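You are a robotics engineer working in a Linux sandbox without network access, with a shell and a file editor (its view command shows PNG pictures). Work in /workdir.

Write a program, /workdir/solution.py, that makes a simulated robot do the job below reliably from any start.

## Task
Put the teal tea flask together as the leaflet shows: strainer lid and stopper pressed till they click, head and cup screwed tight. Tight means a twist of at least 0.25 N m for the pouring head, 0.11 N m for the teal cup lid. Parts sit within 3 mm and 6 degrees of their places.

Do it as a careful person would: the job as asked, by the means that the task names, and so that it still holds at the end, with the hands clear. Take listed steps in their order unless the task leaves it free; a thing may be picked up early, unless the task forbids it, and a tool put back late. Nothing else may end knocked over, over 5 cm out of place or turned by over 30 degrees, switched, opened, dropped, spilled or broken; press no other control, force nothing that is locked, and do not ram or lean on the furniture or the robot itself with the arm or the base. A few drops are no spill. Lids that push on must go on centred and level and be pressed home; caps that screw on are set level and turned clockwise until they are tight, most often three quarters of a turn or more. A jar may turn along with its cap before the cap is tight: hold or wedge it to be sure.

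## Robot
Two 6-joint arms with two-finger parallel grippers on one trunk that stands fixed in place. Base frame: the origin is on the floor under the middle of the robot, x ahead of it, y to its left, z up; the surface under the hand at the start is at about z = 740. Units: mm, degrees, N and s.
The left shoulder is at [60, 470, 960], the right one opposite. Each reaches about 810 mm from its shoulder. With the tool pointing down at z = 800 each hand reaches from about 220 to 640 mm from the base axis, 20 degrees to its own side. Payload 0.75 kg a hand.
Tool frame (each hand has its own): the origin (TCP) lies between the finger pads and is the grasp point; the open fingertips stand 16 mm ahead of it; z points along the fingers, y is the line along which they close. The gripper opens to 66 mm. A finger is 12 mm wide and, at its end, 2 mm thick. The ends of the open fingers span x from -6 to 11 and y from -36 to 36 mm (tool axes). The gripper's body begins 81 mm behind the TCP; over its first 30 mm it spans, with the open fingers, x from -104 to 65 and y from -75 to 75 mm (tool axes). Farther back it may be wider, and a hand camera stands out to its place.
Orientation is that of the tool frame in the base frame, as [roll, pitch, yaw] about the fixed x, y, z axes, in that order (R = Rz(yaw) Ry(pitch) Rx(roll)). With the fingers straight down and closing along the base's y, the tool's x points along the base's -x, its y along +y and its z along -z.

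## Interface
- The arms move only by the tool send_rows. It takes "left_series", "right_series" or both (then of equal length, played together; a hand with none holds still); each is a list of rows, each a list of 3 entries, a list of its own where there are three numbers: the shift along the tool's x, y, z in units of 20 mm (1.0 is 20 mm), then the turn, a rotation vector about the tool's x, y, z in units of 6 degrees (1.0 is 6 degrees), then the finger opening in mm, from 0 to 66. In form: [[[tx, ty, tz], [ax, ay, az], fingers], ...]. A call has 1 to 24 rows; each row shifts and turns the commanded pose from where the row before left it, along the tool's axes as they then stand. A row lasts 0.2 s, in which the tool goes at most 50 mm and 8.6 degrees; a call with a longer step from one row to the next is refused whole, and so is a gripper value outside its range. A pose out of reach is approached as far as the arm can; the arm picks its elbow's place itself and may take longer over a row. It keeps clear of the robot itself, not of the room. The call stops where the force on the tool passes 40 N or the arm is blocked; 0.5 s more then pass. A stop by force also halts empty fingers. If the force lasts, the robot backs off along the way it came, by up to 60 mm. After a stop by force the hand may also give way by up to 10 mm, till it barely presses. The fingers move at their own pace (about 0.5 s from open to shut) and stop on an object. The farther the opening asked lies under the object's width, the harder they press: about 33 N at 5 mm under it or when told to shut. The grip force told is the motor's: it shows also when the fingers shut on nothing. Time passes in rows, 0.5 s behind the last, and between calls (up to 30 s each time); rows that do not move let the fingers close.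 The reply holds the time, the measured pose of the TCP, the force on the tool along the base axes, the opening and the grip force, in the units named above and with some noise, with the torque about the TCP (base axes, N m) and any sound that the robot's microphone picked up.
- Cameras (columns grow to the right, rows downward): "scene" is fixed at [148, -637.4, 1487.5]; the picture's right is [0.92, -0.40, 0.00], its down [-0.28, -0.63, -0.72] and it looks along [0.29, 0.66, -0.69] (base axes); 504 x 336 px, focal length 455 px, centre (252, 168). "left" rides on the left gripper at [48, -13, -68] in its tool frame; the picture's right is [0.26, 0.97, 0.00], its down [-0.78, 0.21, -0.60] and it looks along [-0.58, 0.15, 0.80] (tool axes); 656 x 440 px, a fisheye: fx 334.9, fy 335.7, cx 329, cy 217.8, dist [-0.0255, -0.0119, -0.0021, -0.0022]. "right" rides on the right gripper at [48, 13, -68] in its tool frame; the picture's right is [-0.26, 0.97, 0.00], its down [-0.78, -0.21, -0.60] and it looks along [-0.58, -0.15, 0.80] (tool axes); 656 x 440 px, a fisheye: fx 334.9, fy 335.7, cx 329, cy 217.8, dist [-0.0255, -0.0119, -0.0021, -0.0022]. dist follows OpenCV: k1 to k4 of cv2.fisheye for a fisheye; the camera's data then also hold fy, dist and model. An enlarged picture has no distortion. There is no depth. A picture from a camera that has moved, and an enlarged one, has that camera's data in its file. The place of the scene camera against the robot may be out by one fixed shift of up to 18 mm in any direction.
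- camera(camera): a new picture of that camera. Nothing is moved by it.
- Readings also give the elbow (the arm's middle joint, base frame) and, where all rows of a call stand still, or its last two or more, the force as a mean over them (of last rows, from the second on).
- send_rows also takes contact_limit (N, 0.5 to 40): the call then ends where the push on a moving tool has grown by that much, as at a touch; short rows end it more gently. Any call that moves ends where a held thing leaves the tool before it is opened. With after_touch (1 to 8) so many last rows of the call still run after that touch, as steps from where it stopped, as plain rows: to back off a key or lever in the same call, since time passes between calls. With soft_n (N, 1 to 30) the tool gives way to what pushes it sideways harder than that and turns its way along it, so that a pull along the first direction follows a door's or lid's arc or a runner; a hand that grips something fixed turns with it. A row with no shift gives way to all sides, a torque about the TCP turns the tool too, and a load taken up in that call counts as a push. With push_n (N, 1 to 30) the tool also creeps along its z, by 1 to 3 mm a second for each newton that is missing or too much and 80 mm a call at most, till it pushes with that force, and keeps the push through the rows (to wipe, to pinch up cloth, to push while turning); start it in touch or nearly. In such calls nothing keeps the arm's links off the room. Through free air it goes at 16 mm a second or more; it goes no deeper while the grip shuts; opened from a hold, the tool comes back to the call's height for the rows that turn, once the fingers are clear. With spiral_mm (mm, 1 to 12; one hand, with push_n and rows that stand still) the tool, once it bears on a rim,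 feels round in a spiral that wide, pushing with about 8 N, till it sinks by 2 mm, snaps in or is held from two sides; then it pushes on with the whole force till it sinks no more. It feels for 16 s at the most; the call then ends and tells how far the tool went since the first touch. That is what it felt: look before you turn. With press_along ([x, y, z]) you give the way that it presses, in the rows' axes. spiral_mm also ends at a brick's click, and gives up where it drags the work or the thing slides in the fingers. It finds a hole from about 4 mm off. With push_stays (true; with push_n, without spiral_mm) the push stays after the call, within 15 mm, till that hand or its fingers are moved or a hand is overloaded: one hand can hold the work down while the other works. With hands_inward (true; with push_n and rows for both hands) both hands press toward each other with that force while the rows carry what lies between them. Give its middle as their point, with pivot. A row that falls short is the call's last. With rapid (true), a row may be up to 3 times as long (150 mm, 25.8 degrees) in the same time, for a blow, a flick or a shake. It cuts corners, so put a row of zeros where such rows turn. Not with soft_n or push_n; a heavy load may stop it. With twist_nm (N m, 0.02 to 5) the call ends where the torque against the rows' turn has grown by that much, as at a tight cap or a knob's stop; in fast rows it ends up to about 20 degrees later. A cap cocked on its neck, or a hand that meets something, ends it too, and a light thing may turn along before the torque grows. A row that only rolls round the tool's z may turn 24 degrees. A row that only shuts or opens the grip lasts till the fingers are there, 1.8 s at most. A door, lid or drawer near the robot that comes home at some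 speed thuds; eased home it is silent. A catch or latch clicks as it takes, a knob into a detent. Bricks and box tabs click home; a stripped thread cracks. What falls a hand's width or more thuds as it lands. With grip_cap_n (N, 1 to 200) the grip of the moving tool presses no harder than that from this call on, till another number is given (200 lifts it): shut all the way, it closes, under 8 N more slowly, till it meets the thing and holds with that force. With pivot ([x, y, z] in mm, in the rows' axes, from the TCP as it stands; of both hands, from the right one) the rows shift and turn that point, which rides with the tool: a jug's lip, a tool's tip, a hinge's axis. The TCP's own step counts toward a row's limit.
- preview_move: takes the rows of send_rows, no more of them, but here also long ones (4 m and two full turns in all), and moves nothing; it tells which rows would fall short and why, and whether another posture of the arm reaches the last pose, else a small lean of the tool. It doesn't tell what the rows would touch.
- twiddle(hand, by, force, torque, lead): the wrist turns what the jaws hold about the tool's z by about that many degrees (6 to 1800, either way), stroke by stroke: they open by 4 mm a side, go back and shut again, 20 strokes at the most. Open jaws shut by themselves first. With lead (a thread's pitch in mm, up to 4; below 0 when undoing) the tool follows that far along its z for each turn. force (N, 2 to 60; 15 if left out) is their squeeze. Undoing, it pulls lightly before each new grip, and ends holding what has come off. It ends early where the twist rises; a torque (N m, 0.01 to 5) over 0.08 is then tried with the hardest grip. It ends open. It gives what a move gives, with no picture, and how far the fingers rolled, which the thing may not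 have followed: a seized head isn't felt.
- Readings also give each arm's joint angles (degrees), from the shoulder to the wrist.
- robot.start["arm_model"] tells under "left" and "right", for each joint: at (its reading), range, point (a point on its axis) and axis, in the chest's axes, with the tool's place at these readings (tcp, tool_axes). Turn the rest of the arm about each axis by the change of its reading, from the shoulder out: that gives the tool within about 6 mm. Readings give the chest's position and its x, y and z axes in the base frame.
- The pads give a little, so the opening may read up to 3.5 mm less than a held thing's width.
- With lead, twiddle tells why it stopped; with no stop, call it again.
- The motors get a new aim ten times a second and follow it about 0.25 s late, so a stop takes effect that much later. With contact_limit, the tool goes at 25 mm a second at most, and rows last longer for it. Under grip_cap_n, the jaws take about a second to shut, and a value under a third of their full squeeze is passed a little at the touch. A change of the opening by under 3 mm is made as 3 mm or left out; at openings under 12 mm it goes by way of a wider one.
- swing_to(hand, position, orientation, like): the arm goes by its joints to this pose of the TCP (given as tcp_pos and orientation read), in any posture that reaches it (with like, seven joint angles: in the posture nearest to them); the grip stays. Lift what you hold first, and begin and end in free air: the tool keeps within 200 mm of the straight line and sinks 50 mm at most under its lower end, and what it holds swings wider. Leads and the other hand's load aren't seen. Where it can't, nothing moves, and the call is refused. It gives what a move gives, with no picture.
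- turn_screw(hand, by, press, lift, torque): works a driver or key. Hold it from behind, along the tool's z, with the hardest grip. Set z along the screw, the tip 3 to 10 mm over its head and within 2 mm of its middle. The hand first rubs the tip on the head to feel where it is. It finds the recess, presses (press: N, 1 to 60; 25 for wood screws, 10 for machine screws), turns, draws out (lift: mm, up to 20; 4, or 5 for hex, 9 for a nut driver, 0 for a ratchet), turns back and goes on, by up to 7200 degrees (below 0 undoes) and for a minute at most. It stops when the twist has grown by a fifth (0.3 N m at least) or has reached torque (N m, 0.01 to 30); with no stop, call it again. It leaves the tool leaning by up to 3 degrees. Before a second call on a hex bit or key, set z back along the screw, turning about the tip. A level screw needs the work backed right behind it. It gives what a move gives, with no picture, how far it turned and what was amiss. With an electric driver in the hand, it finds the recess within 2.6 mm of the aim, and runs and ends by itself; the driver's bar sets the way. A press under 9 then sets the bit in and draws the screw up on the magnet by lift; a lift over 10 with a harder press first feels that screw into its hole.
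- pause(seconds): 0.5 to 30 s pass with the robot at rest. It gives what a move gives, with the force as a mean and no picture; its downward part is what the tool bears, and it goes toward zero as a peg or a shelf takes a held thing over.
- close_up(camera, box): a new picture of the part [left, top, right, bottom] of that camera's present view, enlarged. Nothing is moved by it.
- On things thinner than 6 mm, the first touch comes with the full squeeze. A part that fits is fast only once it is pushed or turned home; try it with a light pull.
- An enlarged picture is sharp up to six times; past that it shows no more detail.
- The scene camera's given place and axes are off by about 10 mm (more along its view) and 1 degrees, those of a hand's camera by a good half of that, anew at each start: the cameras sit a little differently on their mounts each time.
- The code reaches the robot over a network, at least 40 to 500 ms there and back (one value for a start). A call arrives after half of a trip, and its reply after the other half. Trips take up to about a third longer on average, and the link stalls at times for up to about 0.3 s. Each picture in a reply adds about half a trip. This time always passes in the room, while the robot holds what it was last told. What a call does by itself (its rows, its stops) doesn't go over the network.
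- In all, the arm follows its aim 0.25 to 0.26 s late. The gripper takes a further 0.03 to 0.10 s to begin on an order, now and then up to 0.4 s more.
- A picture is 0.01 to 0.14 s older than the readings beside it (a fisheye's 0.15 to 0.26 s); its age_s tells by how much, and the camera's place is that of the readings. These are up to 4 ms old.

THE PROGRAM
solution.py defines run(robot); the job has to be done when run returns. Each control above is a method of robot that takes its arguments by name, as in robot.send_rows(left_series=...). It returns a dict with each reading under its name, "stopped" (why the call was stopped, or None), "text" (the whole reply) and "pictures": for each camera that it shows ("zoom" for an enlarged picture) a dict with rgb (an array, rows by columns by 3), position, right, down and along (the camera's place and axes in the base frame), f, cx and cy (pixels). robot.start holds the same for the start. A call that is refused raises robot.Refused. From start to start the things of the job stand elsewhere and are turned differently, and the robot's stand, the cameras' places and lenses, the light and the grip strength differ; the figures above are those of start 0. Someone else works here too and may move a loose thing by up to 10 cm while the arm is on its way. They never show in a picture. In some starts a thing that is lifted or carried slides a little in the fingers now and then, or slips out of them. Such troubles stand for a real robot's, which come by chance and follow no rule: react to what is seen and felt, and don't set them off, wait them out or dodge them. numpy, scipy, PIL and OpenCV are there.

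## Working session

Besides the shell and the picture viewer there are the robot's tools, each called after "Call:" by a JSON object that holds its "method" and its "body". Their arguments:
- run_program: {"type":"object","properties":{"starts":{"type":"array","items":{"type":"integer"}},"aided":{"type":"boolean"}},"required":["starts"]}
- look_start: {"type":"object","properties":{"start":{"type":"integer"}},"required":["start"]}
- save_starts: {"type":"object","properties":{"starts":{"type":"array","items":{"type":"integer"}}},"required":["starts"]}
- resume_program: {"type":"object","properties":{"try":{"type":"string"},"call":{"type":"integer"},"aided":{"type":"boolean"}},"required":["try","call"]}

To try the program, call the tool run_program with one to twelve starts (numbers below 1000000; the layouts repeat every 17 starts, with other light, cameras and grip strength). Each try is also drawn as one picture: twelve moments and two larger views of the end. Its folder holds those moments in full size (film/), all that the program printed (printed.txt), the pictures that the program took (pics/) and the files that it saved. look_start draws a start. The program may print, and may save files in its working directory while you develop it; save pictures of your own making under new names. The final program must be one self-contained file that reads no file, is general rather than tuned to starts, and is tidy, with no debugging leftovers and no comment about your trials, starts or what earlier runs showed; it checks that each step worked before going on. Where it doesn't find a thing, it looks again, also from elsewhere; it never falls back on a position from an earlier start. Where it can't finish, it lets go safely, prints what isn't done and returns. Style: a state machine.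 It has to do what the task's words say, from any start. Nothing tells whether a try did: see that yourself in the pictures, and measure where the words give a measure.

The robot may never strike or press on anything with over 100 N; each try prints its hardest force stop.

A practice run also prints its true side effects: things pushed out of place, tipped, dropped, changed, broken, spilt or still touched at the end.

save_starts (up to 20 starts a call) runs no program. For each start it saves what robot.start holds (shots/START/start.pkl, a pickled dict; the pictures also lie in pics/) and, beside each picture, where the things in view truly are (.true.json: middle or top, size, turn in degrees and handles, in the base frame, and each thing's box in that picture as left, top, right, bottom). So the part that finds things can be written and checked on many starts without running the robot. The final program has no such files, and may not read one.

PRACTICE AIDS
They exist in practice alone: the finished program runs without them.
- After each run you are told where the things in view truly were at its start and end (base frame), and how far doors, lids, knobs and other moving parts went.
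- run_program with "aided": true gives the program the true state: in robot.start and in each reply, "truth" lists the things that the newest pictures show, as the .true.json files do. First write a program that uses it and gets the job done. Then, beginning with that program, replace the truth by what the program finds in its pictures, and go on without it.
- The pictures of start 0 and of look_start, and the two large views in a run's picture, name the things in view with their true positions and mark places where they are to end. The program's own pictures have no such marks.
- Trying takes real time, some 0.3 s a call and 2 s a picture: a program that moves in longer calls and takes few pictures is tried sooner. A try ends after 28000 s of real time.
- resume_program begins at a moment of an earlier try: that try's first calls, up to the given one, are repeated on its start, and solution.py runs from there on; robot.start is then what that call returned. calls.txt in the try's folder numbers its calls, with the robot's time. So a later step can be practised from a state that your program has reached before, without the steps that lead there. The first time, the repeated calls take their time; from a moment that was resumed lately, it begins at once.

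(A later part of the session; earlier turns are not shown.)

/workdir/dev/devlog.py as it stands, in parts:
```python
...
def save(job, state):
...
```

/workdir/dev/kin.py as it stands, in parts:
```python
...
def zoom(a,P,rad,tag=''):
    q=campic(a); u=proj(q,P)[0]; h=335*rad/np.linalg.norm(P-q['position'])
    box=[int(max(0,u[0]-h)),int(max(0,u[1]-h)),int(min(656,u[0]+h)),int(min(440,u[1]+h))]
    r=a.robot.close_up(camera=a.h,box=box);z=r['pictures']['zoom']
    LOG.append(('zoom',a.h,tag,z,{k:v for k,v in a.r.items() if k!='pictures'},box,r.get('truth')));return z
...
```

Call:
{"method": "run_program", "body": {"starts": [160,161,162,163,164,165,166,167,168,169]}}

```text
start 160: the program ran to its end; ended at 979 s after 579 calls; force stops 0; side effects: none; picture: runs/074_start160/film.png
truly, at the start (base frame, mm): teal flask body middle [547.0, -208.0, 802.0], turned 63.0 degrees; grip sleeve middle [556.0, 148.0, 765.0], turned 6.0 degrees; orange seal middle [440.0, 121.0, 754.0], turned -88.0 degrees; carry ring middle [437.0, 220.0, 755.0], turned 92.0 degrees; leaf basket middle [408.0, 25.0, 770.0], turned 85.0 degrees; strainer lid middle [531.0, 14.0, 750.0], turned -149.0 degrees; pouring head middle [335.0, 146.0, 764.0], turned 107.0 degrees; red stopper middle [471.0, -63.0, 749.0], turned 100.0 degrees; teal cup lid middle [250.0, -17.0, 765.0], turned -164.0 degrees; ring rest middle [438.0, 176.0, 746.0], turned -88.0 degrees
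truly, at the end (base frame, mm): teal flask body middle [276.0, -43.0, 802.0], turned 118.0 degrees; grip sleeve middle [276.0, -43.0, 775.0], turned -62.0 degrees; orange seal middle [276.0, -43.0, 842.0], turned -94.0 degrees; carry ring middle [275.0, -30.0, 847.0], turned 92.0 degrees; pouring head middle [276.0, -43.0, 874.0], turned 78.0 degrees; red stopper middle [276.0, -43.0, 902.0], turned 120.0 degrees; teal cup lid middle [276.0, -43.0, 892.0], turned -106.0 degrees; ring rest middle [438.0, 176.0, 746.0], turned -88.0 degrees
The strainer lid has clicked.
The pouring head is tight at 0.44 N m.
The red stopper has clicked.
Trouble: a part isn't where it was last seen
The cup lid is tight at 0.27 N m.
The flask is put together.

start 161: the program ran to its end; ended at 1212 s after 613 calls; force stops 0; side effects: none; picture: runs/074_start161/film.png
truly, at the start (base frame, mm): teal flask body middle [389.0, 59.0, 802.0], turned 66.0 degrees; grip sleeve middle [567.0, 7.0, 765.0], turned 174.0 degrees; orange seal middle [482.0, 155.0, 754.0], turned -62.0 degrees; carry ring middle [435.0, 243.0, 755.0], turned 118.0 degrees; leaf basket middle [542.0, -93.0, 770.0], turned 130.0 degrees; strainer lid middle [484.0, 10.0, 750.0], turned -62.0 degrees; pouring head middle [371.0, -206.0, 764.0], turned -165.0 degrees; red stopper middle [549.0, -381.0, 749.0], turned 58.0 degrees; teal cup lid middle [481.0, -185.0, 765.0], turned 129.0 degrees; ring rest middle [456.0, 203.0, 746.0], turned -62.0 degrees
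truly, at the end (base frame, mm): teal flask body middle [320.0, -20.0, 802.0], turned 56.0 degrees; grip sleeve middle [320.0, -20.0, 775.0], turned 152.0 degrees; orange seal middle [320.0, -20.0, 842.0], turned -84.0 degrees; carry ring middle [318.0, -6.0, 847.0], turned 95.0 degrees; pouring head middle [320.0, -20.0, 874.0], turned -151.0 degrees; red stopper middle [320.0, -20.0, 902.0], turned 114.0 degrees; teal cup lid middle [320.0, -20.0, 892.0], turned -23.0 degrees; ring rest middle [456.0, 203.0, 746.0], turned -62.0 degrees
Trouble: the grip sleeve doesn't go on
Trouble: the grip sleeve doesn't go on
Trouble: the grip sleeve doesn't go on
The strainer lid has clicked.
The pouring head is tight at 0.43 N m.
The red stopper has clicked.
The cup lid is tight at 0.27 N m.
The flask is put together.

start 162: the program ran to its end; ended at 1128 s after 600 calls; force stops 0; side effects: none; picture: runs/074_start162/film.png
truly, at the start (base frame, mm): teal flask body middle [453.0, -16.0, 802.0], turned -51.0 degrees; grip sleeve middle [306.0, 237.0, 765.0], turned -168.0 degrees; orange seal middle [525.0, 195.0, 754.0], turned -68.0 degrees; carry ring middle [488.0, 287.0, 755.0], turned 112.0 degrees; leaf basket middle [615.0, -141.0, 770.0], turned 141.0 degrees; strainer lid middle [377.0, 79.0, 750.0], turned 108.0 degrees; pouring head middle [320.0, -311.0, 764.0], turned -46.0 degrees; red stopper middle [547.0, 81.0, 749.0], turned 174.0 degrees; teal cup lid middle [332.0, 0.0, 765.0], turned -96.0 degrees; ring rest middle [505.0, 246.0, 746.0], turned -68.0 degrees
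truly, at the end (base frame, mm): teal flask body middle [279.0, -44.0, 802.0], turned -65.0 degrees; grip sleeve middle [279.0, -44.0, 775.0], turned 174.0 degrees; orange seal middle [280.0, -44.0, 842.0], turned -65.0 degrees; carry ring middle [278.0, -30.0, 847.0], turned 98.0 degrees; leaf basket middle [280.0, -44.0, 844.0], turned 171.0 degrees; strainer lid middle [280.0, -44.0, 879.0], turned 82.0 degrees; pouring head middle [279.0, -44.0, 874.0], turned -15.0 degrees; red stopper middle [279.0, -44.0, 902.0], turned 105.0 degrees; teal cup lid middle [279.0, -44.0, 892.0], turned 115.0 degrees; ring rest middle [504.0, 245.0, 746.0], turned -69.0 degrees
Trouble: the left arm was stopped in row 6 (left hand): the held thing left the tool; the commanded pose is now the measured one
The strainer lid has clicked.
The pouring head is tight at 0.42 N m.
The red stopper has clicked.
The cup lid is tight at 0.28 N m.
The flask is put together.

start 163: the program ran to its end; ended at 824 s after 508 calls; force stops 0; side effects: none; picture: runs/074_start163/film.png
truly, at the start (base frame, mm): teal flask body middle [420.0, -100.0, 802.0], turned -138.0 degrees; grip sleeve middle [569.0, -24.0, 765.0], turned 42.0 degrees; orange seal middle [466.0, 267.0, 754.0], turned -80.0 degrees; carry ring middle [449.0, 365.0, 755.0], turned 100.0 degrees; leaf basket middle [584.0, 378.0, 770.0], turned -170.0 degrees; strainer lid middle [307.0, 215.0, 750.0], turned -9.0 degrees; pouring head middle [389.0, 5.0, 764.0], turned -106.0 degrees; red stopper middle [446.0, 167.0, 749.0], turned 178.0 degrees; teal cup lid middle [583.0, -297.0, 765.0], turned -103.0 degrees; ring rest middle [457.0, 321.0, 746.0], turned -80.0 degrees
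truly, at the end (base frame, mm): teal flask body middle [282.0, 80.0, 802.0], turned -118.0 degrees; grip sleeve middle [282.0, 80.0, 775.0], turned 73.0 degrees; orange seal middle [282.0, 81.0, 842.0], turned -107.0 degrees; carry ring middle [280.0, 95.0, 847.0], turned 102.0 degrees; leaf basket middle [283.0, 80.0, 844.0], turned 143.0 degrees; strainer lid middle [283.0, 80.0, 879.0], turned -145.0 degrees; pouring head middle [282.0, 80.0, 874.0], turned -170.0 degrees; teal cup lid middle [282.0, 80.0, 892.0], turned 133.0 degrees; ring rest middle [457.0, 321.0, 746.0], turned -80.0 degrees
The strainer lid has clicked.
The pouring head is tight at 0.46 N m.
The red stopper has clicked.
The cup lid is tight at 0.30 N m.
The flask is put together.

start 164: the program ran to its end; ended at 1186 s after 687 calls; force stops 0; side effects: none; picture: runs/074_start164/film.png
truly, at the start (base frame, mm): teal flask body middle [481.0, 32.0, 802.0], turned 98.0 degrees; grip sleeve middle [313.0, 344.0, 765.0], turned -25.0 degrees; orange seal middle [461.0, 323.0, 754.0], turned -103.0 degrees; carry ring middle [483.0, 420.0, 755.0], turned 77.0 degrees; leaf basket middle [608.0, 109.0, 770.0], turned 99.0 degrees; strainer lid middle [319.0, 150.0, 750.0], turned -154.0 degrees; pouring head middle [297.0, -152.0, 764.0], turned 173.0 degrees; red stopper middle [367.0, -3.0, 749.0], turned -51.0 degrees; teal cup lid middle [465.0, 150.0, 765.0], turned -3.0 degrees; ring rest middle [473.0, 377.0, 746.0], turned -103.0 degrees; leaflet middle [768.0, 159.0, 873.0], turned -97.0 degrees
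truly, at the end (base frame, mm): teal flask body middle [337.0, 6.0, 802.0], turned 89.0 degrees; grip sleeve middle [337.0, 6.0, 775.0], turned -53.0 degrees; orange seal middle [337.0, 6.0, 842.0], turned 123.0 degrees; carry ring middle [349.0, -1.0, 847.0], turned -30.0 degrees; leaf basket middle [336.0, 7.0, 844.0], turned 137.0 degrees; strainer lid middle [336.0, 7.0, 879.0], turned 58.0 degrees; pouring head middle [337.0, 6.0, 874.0], turned -130.0 degrees; red stopper middle [337.0, 6.0, 902.0], turned 39.0 degrees; teal cup lid middle [337.0, 6.0, 892.0], turned 153.0 degrees; ring rest middle [473.0, 377.0, 746.0], turned -103.0 degrees
Trouble: the left arm was stopped (left hand): the held thing left the tool; the commanded pose is now the measured one
Trouble: a part isn't where it was last seen
The strainer lid has clicked.
The pouring head is tight at 0.42 N m.
Trouble: the red stopper doesn't go on
The red stopper has clicked.
The cup lid is tight at 0.30 N m.
The flask is put together.

start 165: the program ran to its end; ended at 817 s after 524 calls; force stops 0; side effects: none; picture: runs/074_start165/film.png
truly, at the start (base frame, mm): teal flask body middle [353.0, 187.0, 802.0], turned 28.0 degrees; grip sleeve middle [617.0, 410.0, 765.0], turned 173.0 degrees; orange seal middle [506.0, 253.0, 754.0], turned -55.0 degrees; carry ring middle [449.0, 335.0, 755.0], turned 125.0 degrees; leaf basket middle [452.0, 173.0, 770.0], turned 179.0 degrees; strainer lid middle [345.0, 408.0, 750.0], turned -65.0 degrees; pouring head middle [474.0, 70.0, 764.0], turned 152.0 degrees; red stopper middle [551.0, 79.0, 749.0], turned -177.0 degrees; teal cup lid middle [503.0, -55.0, 765.0], turned 151.0 degrees; ring rest middle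 [474.0, 298.0, 746.0], turned -55.0 degrees
truly, at the end (base frame, mm): teal flask body middle [338.0, 2.0, 802.0], turned 1.0 degrees; grip sleeve middle [338.0, 2.0, 775.0], turned 105.0 degrees; orange seal middle [338.0, 3.0, 842.0], turned -54.0 degrees; carry ring middle [342.0, 17.0, 847.0], turned 76.0 degrees; leaf basket middle [339.0, 3.0, 844.0], turned 152.0 degrees; strainer lid middle [339.0, 3.0, 879.0], turned -122.0 degrees; pouring head middle [338.0, 2.0, 874.0], turned 141.0 degrees; teal cup lid middle [338.0, 2.0, 892.0], turned -23.0 degrees; ring rest middle [474.0, 298.0, 746.0], turned -55.0 degrees
The strainer lid has clicked.
The pouring head is tight at 0.43 N m.
The red stopper has clicked.
The cup lid is tight at 0.28 N m.
The flask is put together.

start 166: the program ran to its end; ended at 934 s after 597 calls; force stops 0; side effects: none; picture: runs/074_start166/film.png
truly, at the start (base frame, mm): teal flask body middle [494.0, -5.0, 802.0], turned -46.0 degrees; grip sleeve middle [495.0, 222.0, 765.0], turned 126.0 degrees; orange seal middle [378.0, 139.0, 754.0], turned -76.0 degrees; carry ring middle [354.0, 236.0, 755.0], turned 104.0 degrees; leaf basket middle [523.0, -261.0, 770.0], turned -136.0 degrees; strainer lid middle [441.0, -178.0, 750.0], turned 115.0 degrees; pouring head middle [267.0, 18.0, 764.0], turned -13.0 degrees; red stopper middle [552.0, -118.0, 749.0], turned 0.0 degrees; teal cup lid middle [258.0, -245.0, 765.0], turned -11.0 degrees; ring rest middle [365.0, 192.0, 746.0], turned -76.0 degrees
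truly, at the end (base frame, mm): teal flask body middle [279.0, 21.0, 802.0], turned -28.0 degrees; grip sleeve middle [279.0, 21.0, 775.0], turned 84.0 degrees; orange seal middle [278.0, 20.0, 842.0], turned -96.0 degrees; carry ring middle [276.0, 35.0, 847.0], turned 99.0 degrees; leaf basket middle [279.0, 20.0, 844.0], turned -67.0 degrees; strainer lid middle [279.0, 20.0, 879.0], turned 143.0 degrees; pouring head middle [279.0, 21.0, 874.0], turned -12.0 degrees; teal cup lid middle [279.0, 21.0, 892.0], turned 66.0 degrees; ring rest middle [365.0, 192.0, 746.0], turned -76.0 degrees
The strainer lid has clicked.
Trouble: a part isn't where it was last seen
The pouring head is tight at 0.43 N m.
The red stopper has clicked.
The cup lid is tight at 0.30 N m.
The flask is put together.

start 167: the program ran to its end; ended at 805 s after 513 calls; force stops 0; side effects: none; picture: runs/074_start167/film.png
truly, at the start (base frame, mm): teal flask body middle [415.0, -114.0, 802.0], turned -82.0 degrees; grip sleeve middle [280.0, 136.0, 765.0], turned 11.0 degrees; orange seal middle [478.0, -19.0, 754.0], turned -123.0 degrees; carry ring middle [532.0, 65.0, 755.0], turned 57.0 degrees; leaf basket middle [601.0, 224.0, 770.0], turned -25.0 degrees; strainer lid middle [626.0, 143.0, 750.0], turned -44.0 degrees; pouring head middle [508.0, -262.0, 764.0], turned 66.0 degrees; red stopper middle [603.0, -242.0, 749.0], turned -119.0 degrees; teal cup lid middle [584.0, -162.0, 765.0], turned 148.0 degrees; ring rest middle [508.0, 28.0, 746.0], turned -123.0 degrees
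truly, at the end (base frame, mm): teal flask body middle [278.0, -40.0, 802.0], turned -67.0 degrees; grip sleeve middle [278.0, -40.0, 775.0], turned 1.0 degrees; orange seal middle [278.0, -40.0, 842.0], turned -113.0 degrees; carry ring middle [283.0, -28.0, 847.0], turned 70.0 degrees; leaf basket middle [278.0, -41.0, 844.0], turned -88.0 degrees; strainer lid middle [278.0, -41.0, 879.0], turned -97.0 degrees; pouring head middle [278.0, -40.0, 874.0], turned 117.0 degrees; teal cup lid middle [278.0, -40.0, 892.0], turned 18.0 degrees
The strainer lid has clicked.
The pouring head is tight at 0.47 N m.
The red stopper has clicked.
The cup lid is tight at 0.31 N m.
The flask is put together.

start 168: the program ran to its end; ended at 880 s after 532 calls; force stops 0; side effects: none; picture: runs/074_start168/film.png
truly, at the start (base frame, mm): teal flask body middle [586.0, 243.0, 802.0], turned -124.0 degrees; grip sleeve middle [528.0, 370.0, 765.0], turned -32.0 degrees; orange seal middle [426.0, 259.0, 754.0], turned -83.0 degrees; carry ring middle [414.0, 358.0, 755.0], turned 97.0 degrees; leaf basket middle [423.0, 49.0, 770.0], turned -106.0 degrees; strainer lid middle [510.0, -110.0, 750.0], turned 51.0 degrees; pouring head middle [562.0, 48.0, 764.0], turned -49.0 degrees; red stopper middle [395.0, -28.0, 749.0], turned 38.0 degrees; teal cup lid middle [384.0, -192.0, 765.0], turned 48.0 degrees; ring rest middle [420.0, 314.0, 746.0], turned -83.0 degrees
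truly, at the end (base frame, mm): teal flask body middle [279.0, 102.0, 802.0], turned -164.0 degrees; grip sleeve middle [279.0, 102.0, 775.0], turned -83.0 degrees; carry ring middle [279.0, 117.0, 847.0], turned 92.0 degrees; leaf basket middle [280.0, 102.0, 844.0], turned -120.0 degrees; strainer lid middle [280.0, 102.0, 879.0], turned 76.0 degrees; pouring head middle [279.0, 102.0, 874.0], turned -75.0 degrees; teal cup lid middle [279.0, 102.0, 892.0], turned -105.0 degrees; ring rest middle [419.0, 314.0, 746.0], turned -83.0 degrees
The strainer lid has clicked.
The pouring head is tight at 0.46 N m.
The red stopper has clicked.
The cup lid is tight at 0.27 N m.
The flask is put together.

start 169: the program ran to its end; ended at 968 s after 510 calls; force stops 0; side effects: none; picture: runs/074_start169/film.png
truly, at the start (base frame, mm): teal flask body middle [519.0, -43.0, 802.0], turned 46.0 degrees; grip sleeve middle [561.0, 106.0, 765.0], turned 14.0 degrees; orange seal middle [387.0, 126.0, 754.0], turned -98.0 degrees; carry ring middle [401.0, 225.0, 755.0], turned 82.0 degrees; leaf basket middle [333.0, -93.0, 770.0], turned -116.0 degrees; strainer lid middle [531.0, 198.0, 750.0], turned 35.0 degrees; pouring head middle [382.0, -180.0, 764.0], turned -92.0 degrees; red stopper middle [406.0, -88.0, 749.0], turned 75.0 degrees; teal cup lid middle [586.0, -194.0, 765.0], turned 7.0 degrees; ring rest middle [395.0, 181.0, 746.0], turned -98.0 degrees
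truly, at the end (base frame, mm): teal flask body middle [307.0, 25.0, 802.0], turned 76.0 degrees; grip sleeve middle [307.0, 25.0, 775.0], turned -31.0 degrees; orange seal middle [307.0, 25.0, 842.0], turned -179.0 degrees; carry ring middle [305.0, 39.0, 847.0], turned 102.0 degrees; leaf basket middle [307.0, 25.0, 844.0], turned -128.0 degrees; strainer lid middle [307.0, 25.0, 879.0], turned 67.0 degrees; pouring head middle [307.0, 25.0, 874.0], turned -68.0 degrees; red stopper middle [307.0, 25.0, 902.0], turned 95.0 degrees; teal cup lid middle [307.0, 25.0, 892.0], turned -122.0 degrees; ring rest middle [395.0, 181.0, 746.0], turned -98.0 degrees
The strainer lid has clicked.
The pouring head is tight at 0.46 N m.
The red stopper has clicked.
The cup lid is tight at 0.28 N m.
The flask is put together.
```

```bash
cd /workdir; md5sum solution.py runs/074_start16[09]/solution.py; python3 - <<'E'
from PIL import Image, ImageDraw
import glob
W=Image.new('RGB',(400*5,400*2))
for i,s in enumerate(range(160,170)):
    f=sorted(glob.glob(f'runs/074_start{s}/pics/*zoom.png'))[-1]
    im=Image.open(f).convert('RGB'); im.thumbnail((400,400)); ImageDraw.Draw(im).text((5,5),str(s),fill='yellow')
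    W.paste(im,((i%5)*400,(i//5)*400))
W.save('/tmp/ends.png')
W=Image.new('RGB',(1280,1800))
for i,s in enumerate((161,162,164)):
    W.paste(Image.open(f'runs/074_start{s}/film.png').convert('RGB').crop((0,0,1280,600)),(0,600*i))
W.save('/tmp/a.png')
E
```

```text
765572c713dab7130d6141f83226b022  solution.py
765572c713dab7130d6141f83226b022  runs/074_start160/solution.py
765572c713dab7130d6141f83226b022  runs/074_start169/solution.py
```

View /tmp/ends.png

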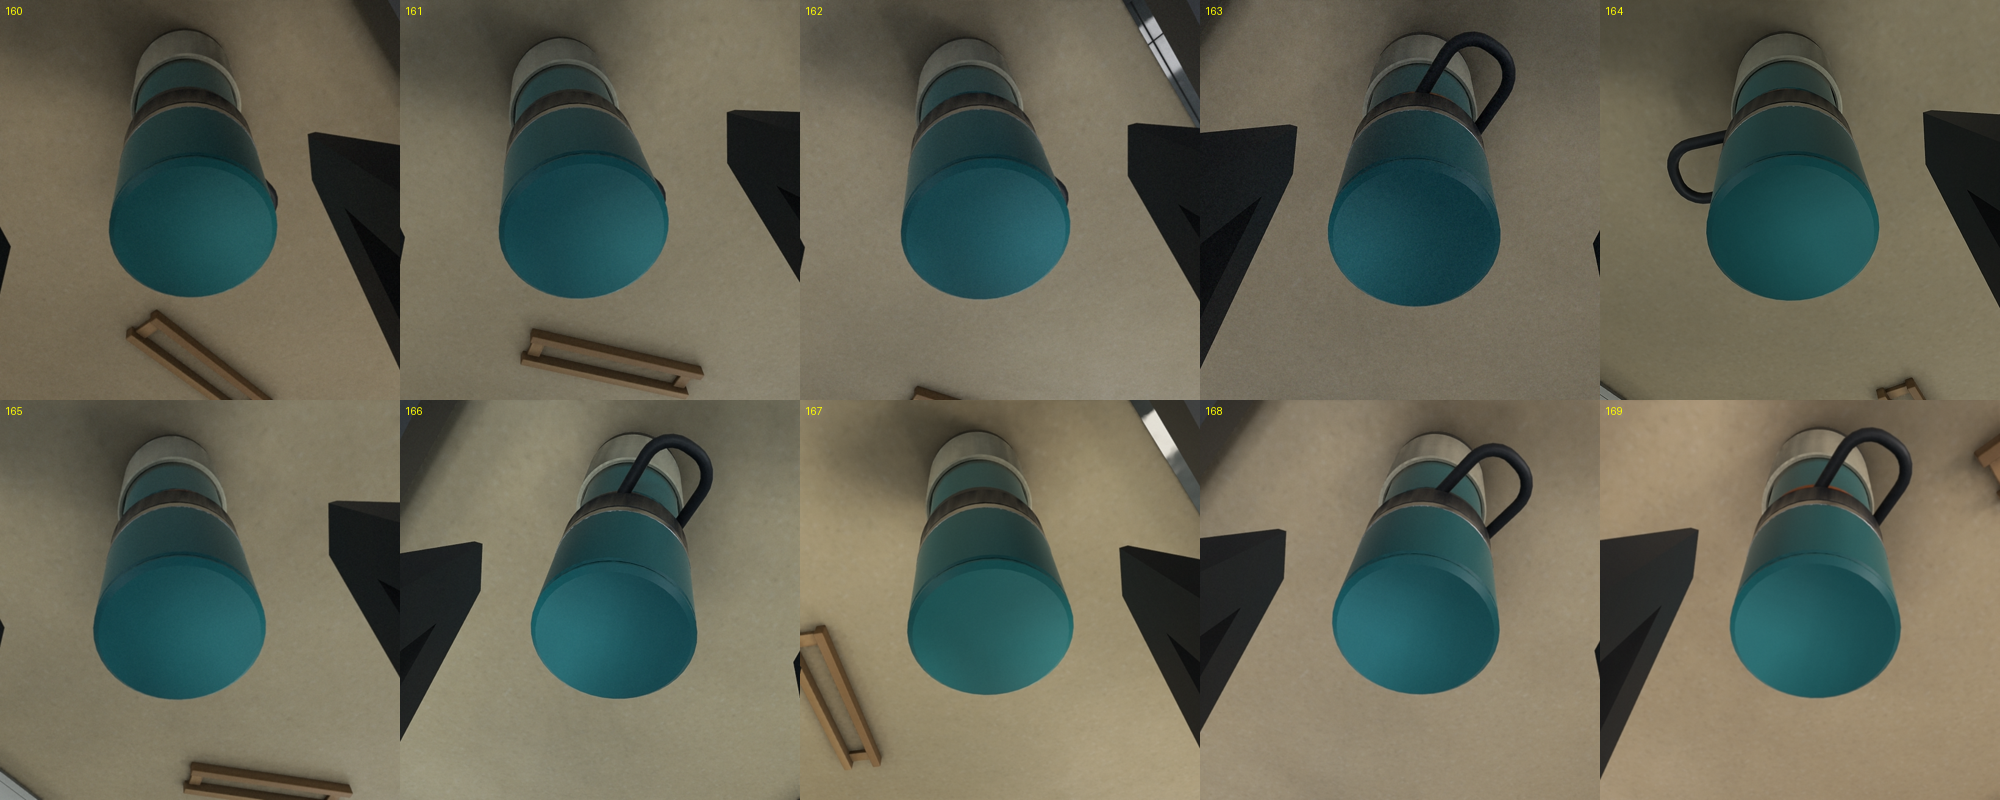

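View /tmp/a.png

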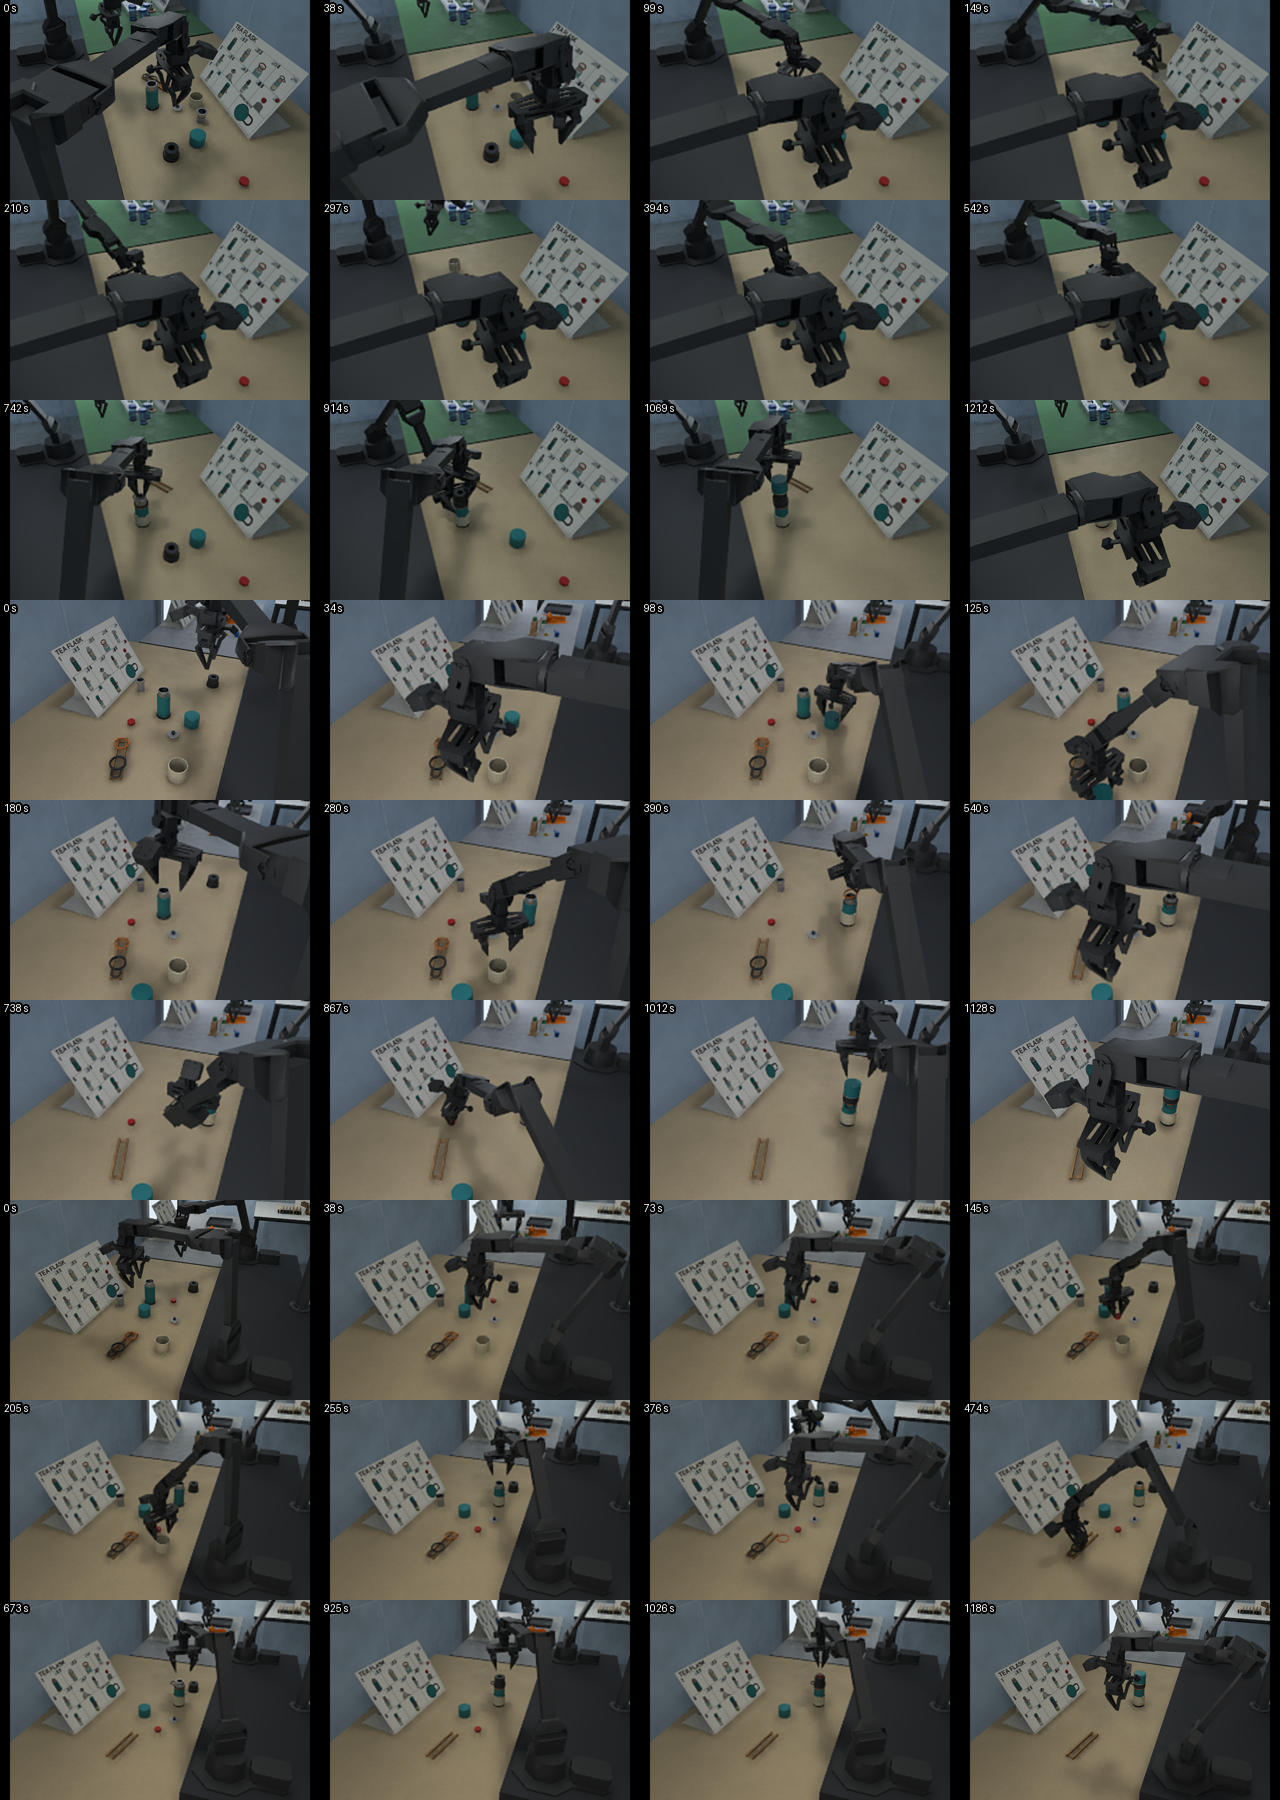

